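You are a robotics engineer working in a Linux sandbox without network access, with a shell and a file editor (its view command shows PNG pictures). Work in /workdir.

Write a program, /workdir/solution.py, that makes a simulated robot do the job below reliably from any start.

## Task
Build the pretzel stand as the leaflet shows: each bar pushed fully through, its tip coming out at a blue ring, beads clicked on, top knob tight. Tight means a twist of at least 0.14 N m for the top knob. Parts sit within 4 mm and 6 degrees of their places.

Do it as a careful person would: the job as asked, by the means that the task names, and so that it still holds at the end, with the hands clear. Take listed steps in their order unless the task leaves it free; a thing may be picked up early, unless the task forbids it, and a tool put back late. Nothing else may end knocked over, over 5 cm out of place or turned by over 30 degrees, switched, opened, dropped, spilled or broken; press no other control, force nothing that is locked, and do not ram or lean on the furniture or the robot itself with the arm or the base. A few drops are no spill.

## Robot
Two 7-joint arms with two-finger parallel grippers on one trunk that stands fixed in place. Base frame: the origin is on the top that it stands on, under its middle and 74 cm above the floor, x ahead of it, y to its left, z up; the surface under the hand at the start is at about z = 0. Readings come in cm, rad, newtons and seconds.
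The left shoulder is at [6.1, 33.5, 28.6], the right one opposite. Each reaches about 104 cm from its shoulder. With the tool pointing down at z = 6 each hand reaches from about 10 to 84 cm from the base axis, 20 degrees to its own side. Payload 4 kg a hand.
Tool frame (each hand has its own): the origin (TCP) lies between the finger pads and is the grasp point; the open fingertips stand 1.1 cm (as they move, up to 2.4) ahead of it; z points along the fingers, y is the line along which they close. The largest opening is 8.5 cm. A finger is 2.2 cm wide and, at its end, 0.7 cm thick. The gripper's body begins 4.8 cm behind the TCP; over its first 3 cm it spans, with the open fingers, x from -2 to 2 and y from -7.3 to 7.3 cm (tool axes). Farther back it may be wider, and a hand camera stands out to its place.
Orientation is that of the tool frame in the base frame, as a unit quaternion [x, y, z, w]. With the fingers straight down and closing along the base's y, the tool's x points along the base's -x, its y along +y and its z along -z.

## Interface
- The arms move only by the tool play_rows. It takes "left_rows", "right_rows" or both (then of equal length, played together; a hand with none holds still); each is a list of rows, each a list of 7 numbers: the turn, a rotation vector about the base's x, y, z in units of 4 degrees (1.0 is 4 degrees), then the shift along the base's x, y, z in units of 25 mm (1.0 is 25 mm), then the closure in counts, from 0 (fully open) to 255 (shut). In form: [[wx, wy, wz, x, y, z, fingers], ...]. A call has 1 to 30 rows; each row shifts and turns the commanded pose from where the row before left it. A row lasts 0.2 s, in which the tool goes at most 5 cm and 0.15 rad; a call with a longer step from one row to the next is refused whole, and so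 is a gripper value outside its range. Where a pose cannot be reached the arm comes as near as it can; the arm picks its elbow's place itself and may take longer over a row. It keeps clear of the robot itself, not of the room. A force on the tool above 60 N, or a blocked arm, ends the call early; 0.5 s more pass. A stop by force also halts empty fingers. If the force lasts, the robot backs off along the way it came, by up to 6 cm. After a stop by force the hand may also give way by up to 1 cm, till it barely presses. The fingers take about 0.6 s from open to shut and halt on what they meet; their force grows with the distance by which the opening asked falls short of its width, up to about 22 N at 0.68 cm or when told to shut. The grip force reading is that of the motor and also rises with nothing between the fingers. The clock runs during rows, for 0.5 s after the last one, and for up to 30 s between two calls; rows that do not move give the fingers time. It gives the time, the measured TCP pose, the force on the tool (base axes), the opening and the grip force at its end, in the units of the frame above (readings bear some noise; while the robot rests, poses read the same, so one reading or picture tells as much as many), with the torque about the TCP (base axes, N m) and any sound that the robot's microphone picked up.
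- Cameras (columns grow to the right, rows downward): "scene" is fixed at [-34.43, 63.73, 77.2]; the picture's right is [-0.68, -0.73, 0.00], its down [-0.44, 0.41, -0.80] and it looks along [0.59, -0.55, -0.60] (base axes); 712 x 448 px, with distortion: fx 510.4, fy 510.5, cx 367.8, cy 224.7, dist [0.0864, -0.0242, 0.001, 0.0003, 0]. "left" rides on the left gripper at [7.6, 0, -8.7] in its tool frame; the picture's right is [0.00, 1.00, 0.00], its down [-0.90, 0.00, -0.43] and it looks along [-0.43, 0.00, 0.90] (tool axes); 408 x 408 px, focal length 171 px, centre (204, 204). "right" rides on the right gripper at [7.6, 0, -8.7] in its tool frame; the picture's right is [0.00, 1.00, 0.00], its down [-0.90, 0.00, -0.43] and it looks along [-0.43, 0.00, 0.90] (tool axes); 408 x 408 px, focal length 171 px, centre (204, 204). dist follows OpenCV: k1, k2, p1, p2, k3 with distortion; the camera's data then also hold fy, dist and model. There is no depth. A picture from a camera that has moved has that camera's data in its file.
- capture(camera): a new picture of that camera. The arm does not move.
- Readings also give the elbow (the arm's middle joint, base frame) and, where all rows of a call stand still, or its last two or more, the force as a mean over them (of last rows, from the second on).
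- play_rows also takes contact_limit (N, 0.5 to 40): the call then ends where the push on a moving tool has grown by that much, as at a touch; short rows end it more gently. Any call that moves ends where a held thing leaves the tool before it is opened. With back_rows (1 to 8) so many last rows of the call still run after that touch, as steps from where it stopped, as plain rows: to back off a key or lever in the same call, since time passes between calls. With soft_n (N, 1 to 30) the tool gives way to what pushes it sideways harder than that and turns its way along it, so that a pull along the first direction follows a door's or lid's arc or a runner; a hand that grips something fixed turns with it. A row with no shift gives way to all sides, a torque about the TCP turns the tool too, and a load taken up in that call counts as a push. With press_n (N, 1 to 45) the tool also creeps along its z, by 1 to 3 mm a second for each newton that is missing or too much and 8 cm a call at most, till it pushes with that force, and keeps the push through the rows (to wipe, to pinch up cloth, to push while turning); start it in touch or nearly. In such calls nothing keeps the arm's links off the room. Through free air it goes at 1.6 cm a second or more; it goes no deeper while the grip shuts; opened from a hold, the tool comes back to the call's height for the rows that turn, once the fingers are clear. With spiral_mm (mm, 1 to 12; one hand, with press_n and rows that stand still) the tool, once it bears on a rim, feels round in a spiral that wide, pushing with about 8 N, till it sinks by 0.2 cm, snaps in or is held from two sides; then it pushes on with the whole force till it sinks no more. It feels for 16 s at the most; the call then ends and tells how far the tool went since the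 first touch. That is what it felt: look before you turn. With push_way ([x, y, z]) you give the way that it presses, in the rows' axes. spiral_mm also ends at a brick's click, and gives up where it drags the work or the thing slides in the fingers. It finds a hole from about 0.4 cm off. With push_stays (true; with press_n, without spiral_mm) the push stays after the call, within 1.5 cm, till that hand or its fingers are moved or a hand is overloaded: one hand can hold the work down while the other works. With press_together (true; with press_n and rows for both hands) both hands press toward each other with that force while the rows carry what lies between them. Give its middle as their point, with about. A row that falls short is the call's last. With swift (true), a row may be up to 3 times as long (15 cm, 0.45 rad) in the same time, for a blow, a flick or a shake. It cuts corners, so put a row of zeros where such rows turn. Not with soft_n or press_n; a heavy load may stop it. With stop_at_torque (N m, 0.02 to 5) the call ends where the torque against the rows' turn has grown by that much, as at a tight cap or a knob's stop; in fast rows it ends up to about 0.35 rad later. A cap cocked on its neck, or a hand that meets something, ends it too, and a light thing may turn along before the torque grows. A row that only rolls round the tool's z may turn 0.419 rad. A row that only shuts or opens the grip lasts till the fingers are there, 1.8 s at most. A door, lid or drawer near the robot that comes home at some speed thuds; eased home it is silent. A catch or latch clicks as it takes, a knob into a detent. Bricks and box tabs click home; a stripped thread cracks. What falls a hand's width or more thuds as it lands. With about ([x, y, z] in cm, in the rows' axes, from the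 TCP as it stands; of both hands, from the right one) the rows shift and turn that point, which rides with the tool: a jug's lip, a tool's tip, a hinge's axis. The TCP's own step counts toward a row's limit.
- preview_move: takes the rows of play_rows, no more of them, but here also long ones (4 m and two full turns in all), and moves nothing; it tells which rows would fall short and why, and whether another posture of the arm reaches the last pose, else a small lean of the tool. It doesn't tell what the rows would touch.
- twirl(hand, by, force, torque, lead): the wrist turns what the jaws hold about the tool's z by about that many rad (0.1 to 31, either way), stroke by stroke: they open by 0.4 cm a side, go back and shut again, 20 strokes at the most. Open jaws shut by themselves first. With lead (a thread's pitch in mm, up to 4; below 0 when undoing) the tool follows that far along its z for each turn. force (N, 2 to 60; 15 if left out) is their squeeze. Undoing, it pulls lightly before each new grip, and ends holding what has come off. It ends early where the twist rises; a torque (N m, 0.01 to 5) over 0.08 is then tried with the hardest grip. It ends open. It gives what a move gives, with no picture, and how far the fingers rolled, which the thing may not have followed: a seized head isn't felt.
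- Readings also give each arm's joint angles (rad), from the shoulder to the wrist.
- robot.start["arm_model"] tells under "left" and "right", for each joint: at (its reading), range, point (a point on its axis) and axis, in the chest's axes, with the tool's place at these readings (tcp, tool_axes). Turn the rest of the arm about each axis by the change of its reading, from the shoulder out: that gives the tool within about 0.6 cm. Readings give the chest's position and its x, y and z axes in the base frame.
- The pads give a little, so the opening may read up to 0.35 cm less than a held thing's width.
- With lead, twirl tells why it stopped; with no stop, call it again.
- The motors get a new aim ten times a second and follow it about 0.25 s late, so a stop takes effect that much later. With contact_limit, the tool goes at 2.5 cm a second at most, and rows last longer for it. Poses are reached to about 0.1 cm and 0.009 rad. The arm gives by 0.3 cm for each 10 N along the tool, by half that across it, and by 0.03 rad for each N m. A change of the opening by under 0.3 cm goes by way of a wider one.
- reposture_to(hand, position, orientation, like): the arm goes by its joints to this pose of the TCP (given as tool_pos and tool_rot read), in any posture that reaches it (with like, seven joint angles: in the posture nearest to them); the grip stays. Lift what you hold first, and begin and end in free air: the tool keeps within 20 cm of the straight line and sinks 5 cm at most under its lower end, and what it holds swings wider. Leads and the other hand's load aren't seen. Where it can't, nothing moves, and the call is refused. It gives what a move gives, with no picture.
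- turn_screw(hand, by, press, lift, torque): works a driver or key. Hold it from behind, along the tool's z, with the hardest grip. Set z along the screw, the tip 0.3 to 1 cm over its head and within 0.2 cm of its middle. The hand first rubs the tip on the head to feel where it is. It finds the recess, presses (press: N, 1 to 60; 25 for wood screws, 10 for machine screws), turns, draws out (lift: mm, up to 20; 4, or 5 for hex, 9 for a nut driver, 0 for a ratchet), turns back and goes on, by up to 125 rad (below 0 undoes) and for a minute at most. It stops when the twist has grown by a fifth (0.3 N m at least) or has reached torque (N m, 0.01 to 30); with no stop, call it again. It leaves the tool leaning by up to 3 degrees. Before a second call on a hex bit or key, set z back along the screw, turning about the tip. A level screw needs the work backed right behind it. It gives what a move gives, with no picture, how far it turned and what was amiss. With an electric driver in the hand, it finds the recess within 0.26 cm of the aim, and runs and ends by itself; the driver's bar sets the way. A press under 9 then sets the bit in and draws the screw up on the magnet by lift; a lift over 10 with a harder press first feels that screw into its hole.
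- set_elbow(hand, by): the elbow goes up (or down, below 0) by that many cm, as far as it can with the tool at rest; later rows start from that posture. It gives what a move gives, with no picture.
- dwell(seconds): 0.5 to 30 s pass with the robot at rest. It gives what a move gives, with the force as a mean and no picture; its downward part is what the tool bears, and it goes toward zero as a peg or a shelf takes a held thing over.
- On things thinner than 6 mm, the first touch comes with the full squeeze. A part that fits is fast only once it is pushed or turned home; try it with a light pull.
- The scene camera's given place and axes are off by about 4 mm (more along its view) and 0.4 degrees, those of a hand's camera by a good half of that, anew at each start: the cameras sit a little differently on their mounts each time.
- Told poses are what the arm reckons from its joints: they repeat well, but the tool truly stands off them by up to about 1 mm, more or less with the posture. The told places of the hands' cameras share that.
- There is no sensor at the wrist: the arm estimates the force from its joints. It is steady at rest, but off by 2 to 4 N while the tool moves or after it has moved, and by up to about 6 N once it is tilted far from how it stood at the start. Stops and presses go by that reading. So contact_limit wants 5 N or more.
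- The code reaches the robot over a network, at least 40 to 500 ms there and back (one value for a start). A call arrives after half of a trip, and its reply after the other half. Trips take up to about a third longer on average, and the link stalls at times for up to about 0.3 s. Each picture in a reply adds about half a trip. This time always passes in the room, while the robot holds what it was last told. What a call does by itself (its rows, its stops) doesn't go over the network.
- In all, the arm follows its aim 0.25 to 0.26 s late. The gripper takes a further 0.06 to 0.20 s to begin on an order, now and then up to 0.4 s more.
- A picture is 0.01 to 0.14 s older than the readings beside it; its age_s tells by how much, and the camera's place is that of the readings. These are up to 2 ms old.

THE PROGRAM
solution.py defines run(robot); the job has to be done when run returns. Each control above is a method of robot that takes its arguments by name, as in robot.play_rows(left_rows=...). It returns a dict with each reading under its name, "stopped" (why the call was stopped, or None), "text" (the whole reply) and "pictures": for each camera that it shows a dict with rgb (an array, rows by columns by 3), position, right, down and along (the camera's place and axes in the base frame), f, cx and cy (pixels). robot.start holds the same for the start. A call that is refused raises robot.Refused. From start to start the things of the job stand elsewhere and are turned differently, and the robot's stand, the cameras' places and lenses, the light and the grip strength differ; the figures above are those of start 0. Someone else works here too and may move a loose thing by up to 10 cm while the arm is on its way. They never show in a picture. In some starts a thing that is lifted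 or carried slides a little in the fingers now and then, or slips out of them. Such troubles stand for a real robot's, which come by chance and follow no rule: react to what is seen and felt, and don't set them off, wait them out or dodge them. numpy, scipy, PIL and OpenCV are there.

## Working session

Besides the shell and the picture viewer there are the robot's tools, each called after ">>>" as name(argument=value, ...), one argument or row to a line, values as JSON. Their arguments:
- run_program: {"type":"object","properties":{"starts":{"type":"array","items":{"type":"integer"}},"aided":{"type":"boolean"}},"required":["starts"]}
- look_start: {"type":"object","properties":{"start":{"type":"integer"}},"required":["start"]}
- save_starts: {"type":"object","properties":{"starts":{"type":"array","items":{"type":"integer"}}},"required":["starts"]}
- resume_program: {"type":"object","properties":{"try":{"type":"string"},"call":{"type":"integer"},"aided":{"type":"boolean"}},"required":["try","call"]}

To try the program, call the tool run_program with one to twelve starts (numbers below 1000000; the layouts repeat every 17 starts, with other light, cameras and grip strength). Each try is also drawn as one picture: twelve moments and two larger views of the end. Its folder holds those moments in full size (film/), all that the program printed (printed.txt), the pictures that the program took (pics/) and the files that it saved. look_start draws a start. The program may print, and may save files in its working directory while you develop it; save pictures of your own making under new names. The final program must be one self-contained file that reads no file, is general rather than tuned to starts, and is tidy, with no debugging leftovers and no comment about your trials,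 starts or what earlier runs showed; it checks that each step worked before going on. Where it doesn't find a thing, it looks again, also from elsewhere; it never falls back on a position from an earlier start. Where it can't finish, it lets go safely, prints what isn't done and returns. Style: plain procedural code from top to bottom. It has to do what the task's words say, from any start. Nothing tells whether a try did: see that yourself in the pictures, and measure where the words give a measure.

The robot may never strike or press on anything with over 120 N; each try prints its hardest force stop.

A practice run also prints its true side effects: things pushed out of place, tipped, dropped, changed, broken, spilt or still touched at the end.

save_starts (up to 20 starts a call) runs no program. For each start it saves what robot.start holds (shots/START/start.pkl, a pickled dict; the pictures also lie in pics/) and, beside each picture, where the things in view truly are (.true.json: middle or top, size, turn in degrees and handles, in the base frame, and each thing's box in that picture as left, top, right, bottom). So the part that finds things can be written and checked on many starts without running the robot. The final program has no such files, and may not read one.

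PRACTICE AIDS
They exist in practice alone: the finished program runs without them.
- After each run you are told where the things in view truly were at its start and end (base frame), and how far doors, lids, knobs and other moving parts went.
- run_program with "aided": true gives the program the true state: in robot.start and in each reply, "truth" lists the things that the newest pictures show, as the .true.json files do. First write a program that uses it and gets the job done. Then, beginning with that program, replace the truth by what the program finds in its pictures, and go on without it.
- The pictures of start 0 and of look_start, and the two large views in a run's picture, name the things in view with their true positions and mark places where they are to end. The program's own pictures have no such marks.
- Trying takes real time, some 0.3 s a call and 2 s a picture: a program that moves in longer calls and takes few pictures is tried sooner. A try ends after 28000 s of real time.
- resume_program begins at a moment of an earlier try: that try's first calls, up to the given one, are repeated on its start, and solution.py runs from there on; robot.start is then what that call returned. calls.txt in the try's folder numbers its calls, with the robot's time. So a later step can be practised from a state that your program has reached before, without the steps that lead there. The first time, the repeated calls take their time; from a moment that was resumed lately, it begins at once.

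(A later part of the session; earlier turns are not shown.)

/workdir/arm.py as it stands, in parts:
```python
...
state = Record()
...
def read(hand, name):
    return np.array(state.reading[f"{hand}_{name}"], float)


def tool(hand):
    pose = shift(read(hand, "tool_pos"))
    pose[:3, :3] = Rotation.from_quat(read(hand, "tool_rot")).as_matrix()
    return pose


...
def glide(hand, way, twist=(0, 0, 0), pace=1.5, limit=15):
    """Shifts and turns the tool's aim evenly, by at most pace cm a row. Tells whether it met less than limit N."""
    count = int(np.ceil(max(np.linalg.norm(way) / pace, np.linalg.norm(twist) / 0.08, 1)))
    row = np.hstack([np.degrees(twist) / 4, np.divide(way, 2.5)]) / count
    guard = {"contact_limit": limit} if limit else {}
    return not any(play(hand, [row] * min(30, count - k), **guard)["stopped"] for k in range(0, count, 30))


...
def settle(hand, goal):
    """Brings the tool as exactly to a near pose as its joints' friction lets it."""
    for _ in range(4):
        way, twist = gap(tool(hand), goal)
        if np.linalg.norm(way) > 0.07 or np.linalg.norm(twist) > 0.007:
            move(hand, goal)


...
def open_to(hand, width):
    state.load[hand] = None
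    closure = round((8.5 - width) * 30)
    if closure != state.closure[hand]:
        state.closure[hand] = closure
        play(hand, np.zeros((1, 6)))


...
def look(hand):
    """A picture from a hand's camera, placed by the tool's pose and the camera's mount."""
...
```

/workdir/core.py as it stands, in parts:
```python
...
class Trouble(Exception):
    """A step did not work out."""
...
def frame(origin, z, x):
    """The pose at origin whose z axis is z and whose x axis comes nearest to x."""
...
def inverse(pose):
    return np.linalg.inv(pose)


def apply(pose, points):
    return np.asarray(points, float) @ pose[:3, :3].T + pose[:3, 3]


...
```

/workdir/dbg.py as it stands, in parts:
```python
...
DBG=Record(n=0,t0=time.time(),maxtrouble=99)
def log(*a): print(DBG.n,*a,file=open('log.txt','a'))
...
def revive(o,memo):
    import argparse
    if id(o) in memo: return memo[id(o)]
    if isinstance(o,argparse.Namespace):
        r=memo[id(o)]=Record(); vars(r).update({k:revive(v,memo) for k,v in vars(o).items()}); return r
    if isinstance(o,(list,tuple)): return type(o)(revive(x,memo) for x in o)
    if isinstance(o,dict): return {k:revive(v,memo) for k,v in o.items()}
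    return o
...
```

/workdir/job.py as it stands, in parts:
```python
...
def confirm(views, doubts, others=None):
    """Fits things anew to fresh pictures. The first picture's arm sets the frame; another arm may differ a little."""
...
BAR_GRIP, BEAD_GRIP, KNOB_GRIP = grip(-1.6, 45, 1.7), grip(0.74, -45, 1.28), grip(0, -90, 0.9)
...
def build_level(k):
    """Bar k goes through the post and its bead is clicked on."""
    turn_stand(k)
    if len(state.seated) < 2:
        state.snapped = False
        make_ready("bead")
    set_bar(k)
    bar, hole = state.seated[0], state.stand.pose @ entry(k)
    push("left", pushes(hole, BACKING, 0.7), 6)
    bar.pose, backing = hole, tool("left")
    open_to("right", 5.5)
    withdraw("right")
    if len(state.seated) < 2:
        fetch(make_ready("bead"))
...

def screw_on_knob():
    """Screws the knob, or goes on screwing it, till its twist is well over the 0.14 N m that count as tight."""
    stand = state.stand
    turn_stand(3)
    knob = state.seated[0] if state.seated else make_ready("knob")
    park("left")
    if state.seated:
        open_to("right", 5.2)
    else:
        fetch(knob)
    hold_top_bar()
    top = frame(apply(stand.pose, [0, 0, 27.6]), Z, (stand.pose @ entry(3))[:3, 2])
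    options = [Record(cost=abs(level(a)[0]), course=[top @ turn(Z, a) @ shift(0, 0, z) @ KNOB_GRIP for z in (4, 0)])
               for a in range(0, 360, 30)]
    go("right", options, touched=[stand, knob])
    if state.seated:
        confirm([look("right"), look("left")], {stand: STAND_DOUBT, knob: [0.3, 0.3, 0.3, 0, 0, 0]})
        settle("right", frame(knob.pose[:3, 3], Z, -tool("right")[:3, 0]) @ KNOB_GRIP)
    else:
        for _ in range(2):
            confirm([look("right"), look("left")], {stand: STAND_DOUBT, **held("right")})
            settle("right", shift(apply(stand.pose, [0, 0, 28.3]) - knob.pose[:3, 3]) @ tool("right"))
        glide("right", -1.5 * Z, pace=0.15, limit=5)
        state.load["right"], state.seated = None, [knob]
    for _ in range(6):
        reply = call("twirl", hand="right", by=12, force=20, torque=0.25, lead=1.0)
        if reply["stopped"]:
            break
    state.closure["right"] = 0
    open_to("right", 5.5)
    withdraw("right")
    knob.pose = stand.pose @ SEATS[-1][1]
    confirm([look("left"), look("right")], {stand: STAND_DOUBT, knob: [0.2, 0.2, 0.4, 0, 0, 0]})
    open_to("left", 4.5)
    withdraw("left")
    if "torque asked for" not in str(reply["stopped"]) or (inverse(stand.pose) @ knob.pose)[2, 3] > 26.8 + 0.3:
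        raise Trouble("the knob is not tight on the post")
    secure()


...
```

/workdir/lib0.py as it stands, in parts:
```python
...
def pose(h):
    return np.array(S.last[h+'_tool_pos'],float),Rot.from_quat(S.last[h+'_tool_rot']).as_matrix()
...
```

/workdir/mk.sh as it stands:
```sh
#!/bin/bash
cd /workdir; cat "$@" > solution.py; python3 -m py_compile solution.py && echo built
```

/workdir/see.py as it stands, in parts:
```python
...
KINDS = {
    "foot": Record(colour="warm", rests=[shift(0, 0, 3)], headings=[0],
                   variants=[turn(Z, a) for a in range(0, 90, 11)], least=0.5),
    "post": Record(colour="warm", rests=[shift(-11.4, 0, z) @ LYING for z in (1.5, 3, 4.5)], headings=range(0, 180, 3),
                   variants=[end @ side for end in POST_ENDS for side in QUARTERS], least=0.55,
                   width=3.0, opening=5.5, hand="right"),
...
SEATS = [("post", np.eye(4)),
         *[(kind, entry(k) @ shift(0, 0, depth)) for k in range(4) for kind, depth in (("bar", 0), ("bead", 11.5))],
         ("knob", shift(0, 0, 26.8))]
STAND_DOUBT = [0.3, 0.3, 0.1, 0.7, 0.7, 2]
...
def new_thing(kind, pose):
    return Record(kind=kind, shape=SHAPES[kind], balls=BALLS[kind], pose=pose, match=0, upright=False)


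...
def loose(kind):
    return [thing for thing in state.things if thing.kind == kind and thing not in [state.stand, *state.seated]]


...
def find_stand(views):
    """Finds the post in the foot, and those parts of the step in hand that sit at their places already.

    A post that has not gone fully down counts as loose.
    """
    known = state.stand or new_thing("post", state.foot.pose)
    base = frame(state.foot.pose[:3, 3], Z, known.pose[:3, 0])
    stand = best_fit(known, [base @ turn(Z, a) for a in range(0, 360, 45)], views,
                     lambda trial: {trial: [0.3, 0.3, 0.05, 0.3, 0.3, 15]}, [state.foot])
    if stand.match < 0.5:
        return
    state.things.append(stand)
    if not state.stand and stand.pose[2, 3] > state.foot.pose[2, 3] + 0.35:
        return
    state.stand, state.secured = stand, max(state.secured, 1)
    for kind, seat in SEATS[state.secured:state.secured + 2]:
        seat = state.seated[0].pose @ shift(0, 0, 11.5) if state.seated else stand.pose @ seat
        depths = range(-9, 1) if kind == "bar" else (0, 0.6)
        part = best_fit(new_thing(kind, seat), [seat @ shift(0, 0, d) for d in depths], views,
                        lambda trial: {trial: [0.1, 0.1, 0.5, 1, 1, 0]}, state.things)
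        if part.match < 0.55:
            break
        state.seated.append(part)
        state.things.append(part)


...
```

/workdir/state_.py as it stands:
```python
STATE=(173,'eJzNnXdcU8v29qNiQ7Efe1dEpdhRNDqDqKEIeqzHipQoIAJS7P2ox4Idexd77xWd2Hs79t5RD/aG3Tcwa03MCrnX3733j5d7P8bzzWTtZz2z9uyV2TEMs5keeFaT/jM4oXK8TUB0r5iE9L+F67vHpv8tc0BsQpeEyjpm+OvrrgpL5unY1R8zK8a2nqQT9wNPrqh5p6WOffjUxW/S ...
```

View /workdir/tmp/b.png

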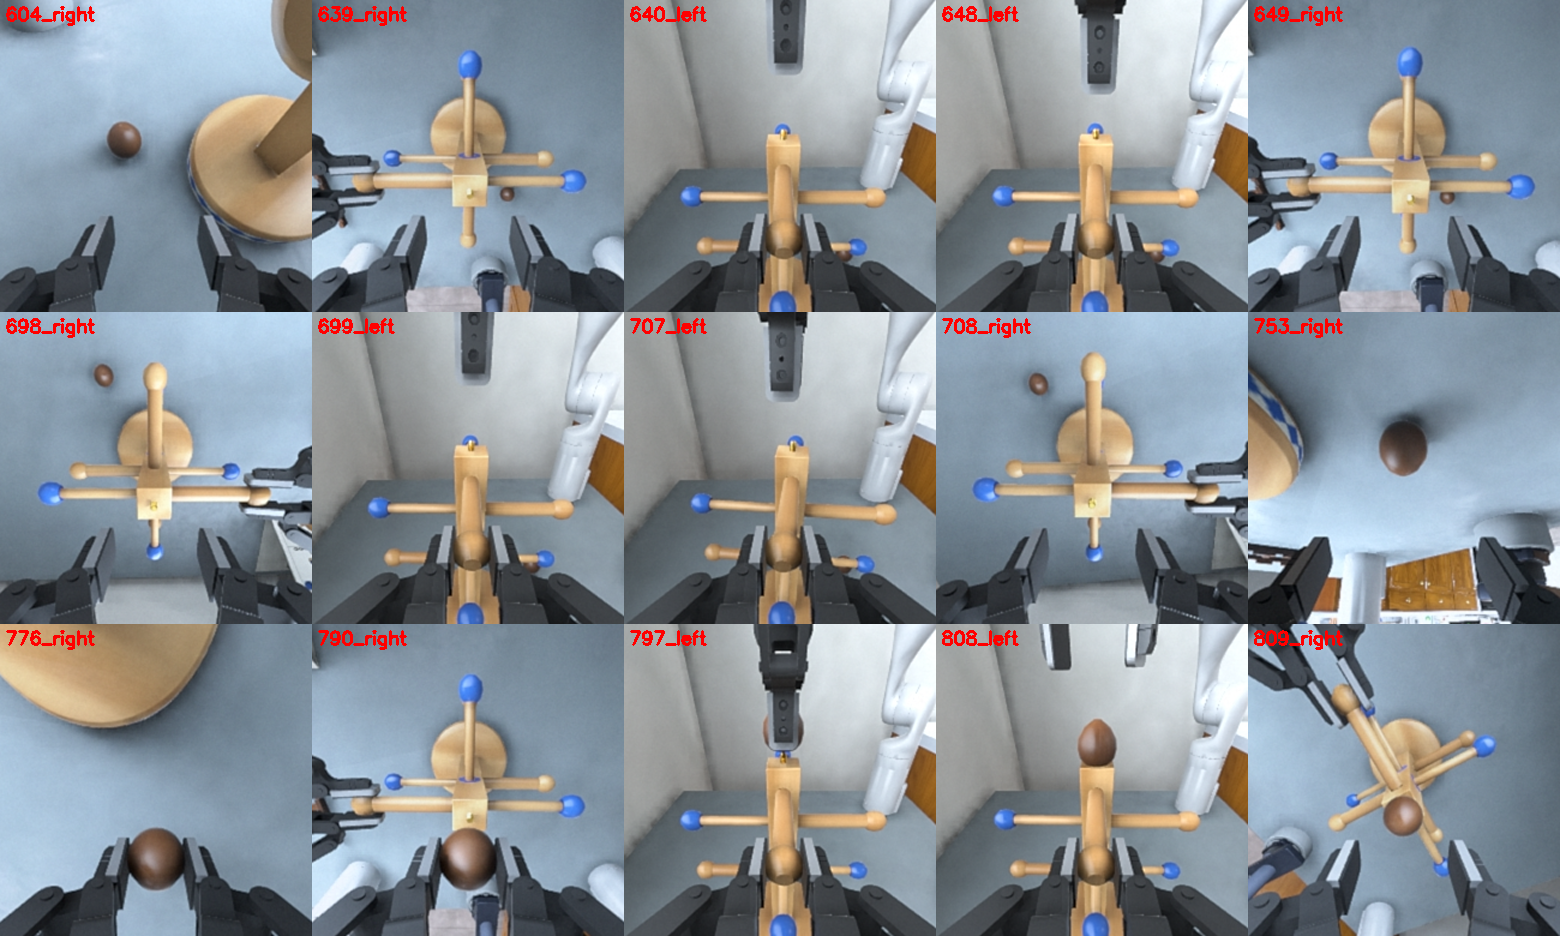

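```bash
cd /workdir && cat st.py t2.py; head -c 300 state_.py; echo; tail -c 300 state_.py; grep -h "fingers rolled" runs/03[1-39]_*/calls.log | grep stopped | sed -E 's/.* op ([0-9.]+) .*stopped.: (.{50}).*/\1 \2/' | sort | uniq -c; for r in runs/03[1-39]_*; do grep 'confirm screw_on_knob' $r/log.txt | tail -1 | sed -E 's/.*post m([0-9.]+) \[([^]]*)\].*knob m([0-9.]+) \[([^]]*)\].*/\1 \2 | \3 \4/'; done; sed -n '574p;575p' runs/039_start112/calls.txt; grep -n "==" runs/039_start112/log.txt | tail -2
```

```text
import sys,base64,zlib
p=sys.argv[1]
open('/workdir/state_.py','w').write(f"\nSTATE=({int(p[-8:-4])},{base64.b64encode(zlib.compress(open(p,'rb').read())).decode()!r})\n")
DBG.plan=dict(post=2,bar=1,bead=1,knob=2)

STATE=(173,'eJzNnXdcU8v29qNiQ7Efe1dEpdhRNDqDqKEIeqzHipQoIAJS7P2ox4Idexd77xWd2Hs79t5RD/aG3Tcwa03MCrnX3733j5d7P8bzzWTtZz2z9uyV2TEMs5keeFaT/jM4oXK8TUB0r5iE9L+F67vHpv8tc0BsQpeEyjpm+OvrrgpL5unY1R8zK8a2nqQT9wNPrqh5p6WOffjUxW/Sxtw6drI6d1vztp6RZN97Nkv2NzqeJdbjYs9KBn181uiAiB76tFBp0Qw5IptMqTJmso7DX/TpNNPMI1/
IoIRx+VbF9GuSVGv4HyOKp9a/cX2Ce1y8bUhAjH9caERsrZoJPpr4HGl/1ffQRxv/Iy6+uJkscvAS/v5R/fv5x0XIvP1b6/XBrfW94/QRQfq0jBulZZybUO/yS/7J4id7X42xP7bs40elf0A9rva/+4B6vuwp/LtrfdcW8zWb/VYMmHMsbW58bKoY/xydEJjmWMiTkOSwfJk0mrA8xj/ibQIDomMS0n4jSljYiTR6Ke2Pu8Y/9PFZA/UBwelPhqWk0bfGP0K2huU0pqAPK2j8Myy/8Y84l/8HqMm/MA==')
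      4 4.96 'the twist at the wrist rose to the torque asked f
      2 4.97 'the twist at the wrist rose to the torque asked f
      2 4.99 'the twist at the wrist rose to the torque asked f
      4 5.04 'the twist at the wrist rose to the torque asked f
      1 5.11 'the twist at the wrist rose to the torque asked f
      1 5.13 'the twist at the wrist rose to the torque asked f
0.89 37.41  2.57  3.08 | 0.24 37.81  2.76 33.79
0.70 33.08  0.54  3.02 | 0.84 32.8   0.79 29.84
0.95 35.09  1.05  3.08 | 0.88 35.08  1.09 29.86
0.95 30.89 19.31  3.04 | 0.80 30.76 19.27 29.79
0.98 37.37  2.74  3.04 | 0.91 37.14  2.72 29.8 
0.81 36.77  0.82  3.1  | 0.72 36.62  0.86 29.84
0.80 35.    0.52  3.07 | 0.73 34.92  0.44 29.79
0.93 33.16  1.03  3.11 | 0.87 32.98  1.   29.87
0.96 34.56  0.1   3.04 | 0.94 34.45  0.22 29.82
0.90 36.82  4.42  3.12 | 0.98 36.8   4.41 29.87
0.97 34.84 -3.1   3.07 | 0.96 34.77 -3.03 29.83
0.96 36.39  3.3   3.2  | 0.83 36.1   3.33 29.89
0.94 35.68  0.37  3.11 | 0.94 35.52  0.41 29.85
0.74 30.34 19.79  3.02 | 0.84 30.15 19.67 29.69
0.88 36.22  3.15  3.14 | 0.84 35.94  3.15 29.82
574 1226.6 s capture
575 1229.7 s reposture_to
97:471 == build_level 3 t 1016.6 cpu 126 real 1791
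118:574 == screw_on_knob t 1226.4 cpu 133 real 2231
```

```bash
cd /workdir && cp job.py old/job_b.py && cp see.py old/see_b.py && python3 - <<'E'
s=open('job.py').read()
def rep(s,a,b):
    assert s.count(a)==1,a
    return s.replace(a,b)
s=rep(s,'''def screw_on_knob():
''','''def feel_knob():
    """Makes sure by touch that the knob is on the post. Without it, the fingers stay clear of the post and its stud."""
    settle("right", frame(apply(state.stand.pose, [0, 0, 27]), Z, -tool("right")[:3, 0]) @ KNOB_GRIP)
    open_to("right", 2.4)
    if read("right", "opening") < 2.9:
        state.knob_set = False
        raise Trouble("the knob is not on the post")


def screw_on_knob():
''')
s=rep(s,'''        confirm([look("right"), look("left")], {stand: STAND_DOUBT, knob: [0.3, 0.3, 0.3, 0, 0, 0]})
        settle("right", frame(knob.pose[:3, 3], Z, -tool("right")[:3, 0]) @ KNOB_GRIP)
''','''        confirm([look("right"), look("left")], {stand: STAND_DOUBT})
        feel_knob()
''')
s=rep(s,'''        glide("right", -1.5 * Z, pace=0.15, limit=5)
''','''        state.knob_set = True
        glide("right", -1.5 * Z, pace=0.15, limit=5)
''')
s=rep(s,'''    state.closure["right"] = 0
    open_to("right", 5.5)
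''','''    tight = "torque asked for" in str(reply["stopped"]) and read("right", "opening") > KINDS["knob"].width
    state.closure["right"] = 0
    open_to("right", 5.5)
''')
s=rep(s,'''    if "torque asked for" not in str(reply["stopped"]) or (inverse(stand.pose) @ knob.pose)[2, 3] > 26.8 + 0.3:
''','''    if not tight or abs((inverse(stand.pose @ SEATS[-1][1]) @ knob.pose)[2, 3]) > 0.3:
''')
s=rep(s,'''    state.snapped = False
    state.table_tone''','''    state.snapped = state.knob_set = False
    state.table_tone''')
open('job.py','w').write(s)
s=open('see.py').read()
s=rep(s,'''    A post that has not gone fully down counts as loose.
''','''    A post that has not gone fully down counts as loose. The post's bare top looks much like the knob from above, so
    the knob is looked for there only after it has been set there.
''')
s=rep(s,'''        if part.match < 0.55:
''','''        if part.match < 0.55 or (kind == "knob" and not state.knob_set):
''')
open('see.py','w').write(s)
E
cat core.py arm.py see.py job.py | diff old/final_b.py - ; cat core.py arm.py see.py job.py | awk 'length>120' | wc -l
python3 st.py runs/039_start112/state0574.pkl
cat > t3.py <<'E'

_begin=begin
def begin(robot):
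    import base64,zlib
    _begin(robot); vars(state).update(revive(pickle.loads(zlib.decompress(base64.b64decode(STATE[1]))),{})); DBG.n=STATE[0]
    state.knob_set=True; state.troubles=0
DBG.maxtrouble=5; DBG.fake=True; DBG.cut=True
_find_stand=find_stand
def find_stand(views):
    _find_stand(views)
    log('  stand: seated',[(t.kind,round(t.match,2)) for t in state.seated],'knob_set',state.knob_set)
    if DBG.fake and state.knob_set and not state.seated:
        k=new_thing('knob',state.stand.pose@SEATS[-1][1]); state.seated.append(k); state.things.append(k)
_call2=call
def call(name,**kw):
    r=_call2(name,**kw)
    if name=='twirl' and DBG.cut:
        DBG.cut=False; DBG.fake=False; return {**r,'stopped':'forced stop'}
    return r
def see_home(k): return True
E
./mk.sh core.py arm.py see.py job.py dbg.py state_.py t3.py
```

```text
902c902,903
<     A post that has not gone fully down counts as loose.
---
>     A post that has not gone fully down counts as loose. The post's bare top looks much like the knob from above, so
>     the knob is looked for there only after it has been set there.
919c920
<         if part.match < 0.55:
---
>         if part.match < 0.55 or (kind == "knob" and not state.knob_set):
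1658a1660,1668
> def feel_knob():
>     """Makes sure by touch that the knob is on the post. Without it, the fingers stay clear of the post and its stud."""
>     settle("right", frame(apply(state.stand.pose, [0, 0, 27]), Z, -tool("right")[:3, 0]) @ KNOB_GRIP)
>     open_to("right", 2.4)
>     if read("right", "opening") < 2.9:
>         state.knob_set = False
>         raise Trouble("the knob is not on the post")
> 
> 
1675,1676c1685,1686
<         confirm([look("right"), look("left")], {stand: STAND_DOUBT, knob: [0.3, 0.3, 0.3, 0, 0, 0]})
<         settle("right", frame(knob.pose[:3, 3], Z, -tool("right")[:3, 0]) @ KNOB_GRIP)
---
>         confirm([look("right"), look("left")], {stand: STAND_DOUBT})
>         feel_knob()
1680a1691
>         state.knob_set = True
1686a1698
>     tight = "torque asked for" in str(reply["stopped"]) and read("right", "opening") > KINDS["knob"].width
1694c1706
<     if "torque asked for" not in str(reply["stopped"]) or (inverse(stand.pose) @ knob.pose)[2, 3] > 26.8 + 0.3:
---
>     if not tight or abs((inverse(stand.pose @ SEATS[-1][1]) @ knob.pose)[2, 3]) > 0.3:
1711c1723
<     state.snapped = False
---
>     state.snapped = state.knob_set = False
0
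built
```

>>> resume_program(
  try="039_start112",
  call=574,
)

```text
start 112: the program ran to its end; ended at 1799 s after 194 calls; force stops 0; side effects: none; picture: runs/043_start112/film.png
truly, at the start (base frame, cm): round foot middle [27.6, 28.4, 1.5], turned 60.0 degrees; square post middle [27.3, 6.3, 1.5], turned -133.0 degrees; hanging bar middle [37.0, 53.4, 2.0], turned 158.0 degrees; hanging bar middle [41.7, 51.5, 2.0], turned -22.0 degrees; hanging bar middle [46.6, 49.6, 2.0], turned -22.0 degrees; hanging bar middle [51.4, 47.7, 2.0], turned -22.0 degrees; end bead middle [19.6, 12.0, 1.1], turned 60.0 degrees; end bead middle [15.1, 9.3, 1.1], turned 66.0 degrees; end bead middle [3.8, 11.6, 1.1], turned -51.0 degrees; end bead middle [-14.3, 9.2, 1.1], turned 131.0 degrees; top knob middle [10.4, 17.6, 1.8], turned 120.0 degrees; bar rest middle [44.4, 50.9, 1.0], turned -112.0 degrees; leaflet middle [69.3, 33.1, 13.3], turned -131.0 degrees
truly, at the end (base frame, cm): round foot middle [30.3, 19.7, 1.5], turned 88.0 degrees; square post middle [30.3, 19.7, 14.9], turned 179.0 degrees; hanging bar middle [30.3, 20.3, 25.5], turned -180.0 degrees; hanging bar middle [29.6, 19.7, 21.5], turned 89.0 degrees; hanging bar middle [30.3, 19.1, 17.5], turned 179.0 degrees; hanging bar middle [31.0, 19.7, 13.5], turned -91.0 degrees; end bead middle [20.4, 19.9, 13.5], turned 89.0 degrees; end bead middle [30.5, 29.7, 17.5], turned -1.0 degrees; end bead middle [40.3, 19.5, 21.5], turned 89.0 degrees; end bead middle [30.0, 9.7, 25.5], turned 178.0 degrees; top knob middle [30.3, 19.7, 29.8], turned 108.0 degrees; bar rest middle [44.1, 51.0, 1.0], turned -111.0 degrees
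Trouble: the knob is not on the post.
Trouble: the knob is not tight on the post.
The pretzel stand is built.
```

```bash
cd /workdir && ./mk.sh core.py arm.py see.py job.py && cp solution.py old/final_c.py && grep -c DBG solution.py; cut -c1-200 runs/043_start112/log.txt | grep -E 'stand:|TROUBLE|screw_on_knob|END'; grep -E 'feel_knob' runs/043_start112/calls.log | cut -c1-130
```

```text
built
0
599   stand: seated [] knob_set True
599 == screw_on_knob t 1271.9 cpu 19 real 1908
611   confirm screw_on_knob [610, 611]  | post m0.76 [30.4  19.54  3.1 ] d[ 0.16 -0.29  0.04] r[-0.3  0.1  0.4]
616 TROUBLE the knob is not on the post ['screw_on_knob:1686', 'feel_knob:1666']
644   stand: seated [] knob_set False
644 == screw_on_knob t 1358.1 cpu 35 real 2031
693   confirm screw_on_knob [692, 693]  | post m0.78 [30.52 19.69  3.05] d[ 0.23 -0.16 -0.01] r[ 0.4 -0.   0.2] | knob m0.90 [30.24 19.94 34.64] d[-0.1  -0.01  0.13] r[-0. -0.  0.]
696   confirm screw_on_knob [695, 696]  | post m0.76 [30.58 19.63  3.08] d[ 0.06 -0.06  0.03] r[-0.2  0.  -0. ] | knob m0.98 [30.53 19.52 31.44] d[-0.07  0.02  0.08] r[ 0. -0.  0.]
701   ! glide<screw_on_knob<build r F [-0.2, 0.2, -0.7] {'stopped': "stopped in row 10 (right hand): the force on the tool changed by as much as was asked; the commanded pose now lies on
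702   ! screw_on_knob<build<_run_code r F [0.1, -0.1, -0.7] {'fingers rolled': 12.008, 'strokes': 5}
706   confirm screw_on_knob [705, 706]  | post m0.74 [30.34 19.83  2.99] d[-0.24  0.2  -0.09] r[ 0.2 -0.2 -0.9] | knob m0.84 [30.12 19.75 30.05] d[-0.4   0.11  0.17] r[ 0.  0. -0.]
708 TROUBLE the knob is not tight on the post ['screw_on_knob:1707']
738   stand: seated [('knob', np.float64(0.77))] knob_set True
738 == screw_on_knob t 1603.0 cpu 60 real 2433
753   confirm screw_on_knob [752, 753]  | post m0.75 [30.48 19.45  3.12] d[ 0.22 -0.36  0.07] r[-0.7 -0.   0.5]
757   ! screw_on_knob<build<_run_code r F [-1.1, -0.5, -0.3] {'fingers rolled': 12.008, 'strokes': 5}
758   ! screw_on_knob<build<_run_code r F [-0.6, 0.3, -1.0] {'fingers rolled': 12.008, 'strokes': 6}
759   ! screw_on_knob<build<_run_code r F [-0.7, -0.3, -0.7] {'stopped': 'the twist at the wrist rose to the torque asked for', 'fingers rolled': 1.606, 'strokes': 3}
763   confirm screw_on_knob [762, 763]  | post m0.72 [30.1  19.6   3.02] d[-0.38  0.15 -0.09] r[0.1 0.3 0.2] | knob m0.87 [30.06 19.84 29.71] d[-0.38  0.01 -0.2 ] r[ 0.  0. -0.]
768 END t 1798.8 cpu 65 real 2803 troubles 2
616 open_to<feel_knob<screw_on_knob r 1309.0 [30.51, 19.73, 30.95] F [-1.1, 0.4, -0.4] T [-0.1, -0.32, -0.09] op 2.44 q [1.13, 0.6
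756 open_to<feel_knob<screw_on_knob r 1649.5 [30.45, 19.77, 30.97] F [0.0, -0.7, 0.4] T [-0.14, -0.19, 0.17] op 3.45 q [1.15, 0.68
```

>>> run_program(
  starts=[142,137,140],
)

```text
start 142: the program ran to its end; ended at 1506 s after 686 calls; force stops 0; side effects: none; picture: runs/044_start142/film.png
truly, at the start (base frame, cm): round foot middle [43.5, 20.1, 1.5], turned -163.0 degrees; square post middle [43.9, -9.2, 1.5], turned -99.0 degrees; hanging bar middle [18.1, 41.5, 2.0], turned -172.0 degrees; hanging bar middle [23.1, 42.2, 2.0], turned 8.0 degrees; hanging bar middle [28.2, 42.9, 2.0], turned 8.0 degrees; hanging bar middle [33.4, 43.7, 2.0], turned 8.0 degrees; end bead middle [31.6, -15.7, 1.1], turned -120.0 degrees; end bead middle [16.9, -18.3, 1.1], turned 23.0 degrees; end bead middle [19.7, -29.3, 1.1], turned -74.0 degrees; end bead middle [36.2, -22.6, 1.1], turned -142.0 degrees; top knob middle [33.2, -5.7, 1.8], turned -105.0 degrees; leaflet middle [61.0, 52.3, 13.3], turned -88.0 degrees; bar rest middle [25.7, 43.0, 1.0], turned -82.0 degrees
truly, at the end (base frame, cm): round foot middle [36.9, 5.2, 1.5], turned -92.0 degrees; square post middle [36.9, 5.2, 14.9], turned 179.0 degrees; hanging bar middle [36.9, 5.8, 25.5], turned 179.0 degrees; hanging bar middle [36.3, 5.2, 21.5], turned 89.0 degrees; hanging bar middle [36.9, 4.6, 17.5], turned 179.0 degrees; hanging bar middle [37.5, 5.1, 13.5], turned -91.0 degrees; end bead middle [36.7, -4.8, 25.5], turned -1.0 degrees; end bead middle [46.9, 5.1, 21.5], turned -91.0 degrees; end bead middle [37.0, 15.2, 17.5], turned 179.0 degrees; end bead middle [26.9, 5.3, 13.5], turned 89.0 degrees; top knob middle [36.9, 5.2, 29.8], turned -6.0 degrees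; bar rest middle [25.6, 43.0, 1.0], turned -81.0 degrees
Trouble: the bead is not where it was expected.
The pretzel stand is built.

start 137: the program ran to its end; ended at 1597 s after 695 calls; force stops 0; side effects: none; picture: runs/044_start137/film.png
truly, at the start (base frame, cm): round foot middle [24.3, -12.0, 1.5], turned -58.0 degrees; square post middle [43.0, -15.0, 1.5], turned -106.0 degrees; hanging bar middle [14.9, 27.7, 2.0], turned 174.0 degrees; hanging bar middle [19.9, 27.1, 2.0], turned -6.0 degrees; hanging bar middle [25.1, 26.6, 2.0], turned -6.0 degrees; hanging bar middle [30.3, 26.1, 2.0], turned -6.0 degrees; end bead middle [20.8, -37.2, 1.1], turned 89.0 degrees; end bead middle [34.7, -32.6, 1.1], turned 81.0 degrees; end bead middle [19.0, -48.6, 1.1], turned 61.0 degrees; end bead middle [43.8, -54.1, 1.1], turned -66.0 degrees; top knob middle [29.6, -29.4, 1.8], turned 84.0 degrees; leaflet middle [56.3, 24.6, 13.3], turned -84.0 degrees
truly, at the end (base frame, cm): round foot middle [34.4, 0.8, 1.5], turned -6.0 degrees; square post middle [34.4, 0.9, 14.9], turned 174.0 degrees; hanging bar middle [34.5, 1.5, 25.5], turned -6.0 degrees; hanging bar middle [33.9, 0.9, 21.5], turned 82.0 degrees; hanging bar middle [34.4, 0.2, 17.5], turned 174.0 degrees; hanging bar middle [35.0, 0.8, 13.5], turned -96.0 degrees; end bead middle [44.5, 0.0, 21.5], turned -95.0 degrees; end bead middle [35.4, 10.8, 17.5], turned -5.0 degrees; end bead middle [33.5, -9.1, 25.5], turned 174.0 degrees; end bead middle [24.4, 1.8, 13.5], turned -95.0 degrees; top knob middle [34.4, 0.9, 29.8], turned 89.0 degrees; bar rest middle [22.7, 27.3, 1.0], turned -96.0 degrees; leaflet middle [56.3, 24.6, 13.3], turned -84.0 degrees
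Trouble: the knob is not where it was expected.
The pretzel stand is built.

start 140: the program ran to its end; ended at 1543 s after 640 calls; force stops 0; side effects: none; picture: runs/044_start140/film.png
truly, at the start (base frame, cm): round foot middle [15.4, -18.3, 1.5], turned 178.0 degrees; square post middle [45.1, -30.6, 1.5], turned -102.0 degrees; hanging bar middle [21.3, 25.1, 2.0], turned -169.0 degrees; hanging bar middle [26.3, 26.0, 2.0], turned 11.0 degrees; hanging bar middle [31.4, 27.0, 2.0], turned 11.0 degrees; hanging bar middle [36.5, 28.0, 2.0], turned 11.0 degrees; end bead middle [30.0, -38.6, 1.1], turned 154.0 degrees; end bead middle [21.4, -37.6, 1.1], turned -159.0 degrees; end bead middle [31.9, -31.4, 1.1], turned -86.0 degrees; end bead middle [35.4, -48.4, 1.1], turned -169.0 degrees; top knob middle [30.7, -24.2, 1.8], turned 179.0 degrees
truly, at the end (base frame, cm): round foot middle [33.4, 0.2, 1.5], turned 176.0 degrees; square post middle [33.4, 0.2, 14.9], turned 178.0 degrees; hanging bar middle [32.8, 0.3, 21.5], turned -90.0 degrees; hanging bar middle [33.5, 0.9, 25.5], turned -6.0 degrees; hanging bar middle [33.4, -0.3, 17.5], turned 178.0 degrees; hanging bar middle [34.0, 0.2, 13.5], turned -92.0 degrees; end bead middle [43.4, -0.1, 21.5], turned -92.0 degrees; end bead middle [33.1, -9.8, 25.5], turned -2.0 degrees; end bead middle [33.8, 10.3, 17.5], turned 178.0 degrees; end bead middle [23.4, 0.6, 13.5], turned 88.0 degrees; top knob middle [33.4, 0.2, 29.8], turned 170.0 degrees; bar rest middle [28.8, 27.0, 1.0], turned -79.0 degrees; leaflet middle [56.9, 29.8, 13.3], turned -89.0 degrees
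Trouble: the post slipped in the right hand.
The pretzel stand is built.
```

```bash
cd /workdir && cmp solution.py runs/044_start140/solution.py && echo "same as tested" && grep -n -E "DBG|pickle|open\(|truth" solution.py | wc -l; for r in runs/044_*; do echo $r twirls $(grep -c twirl $r/calls.txt); done
```

```text
same as tested
0
runs/044_start137 twirls 4
runs/044_start140 twirls 4
runs/044_start142 twirls 4
```

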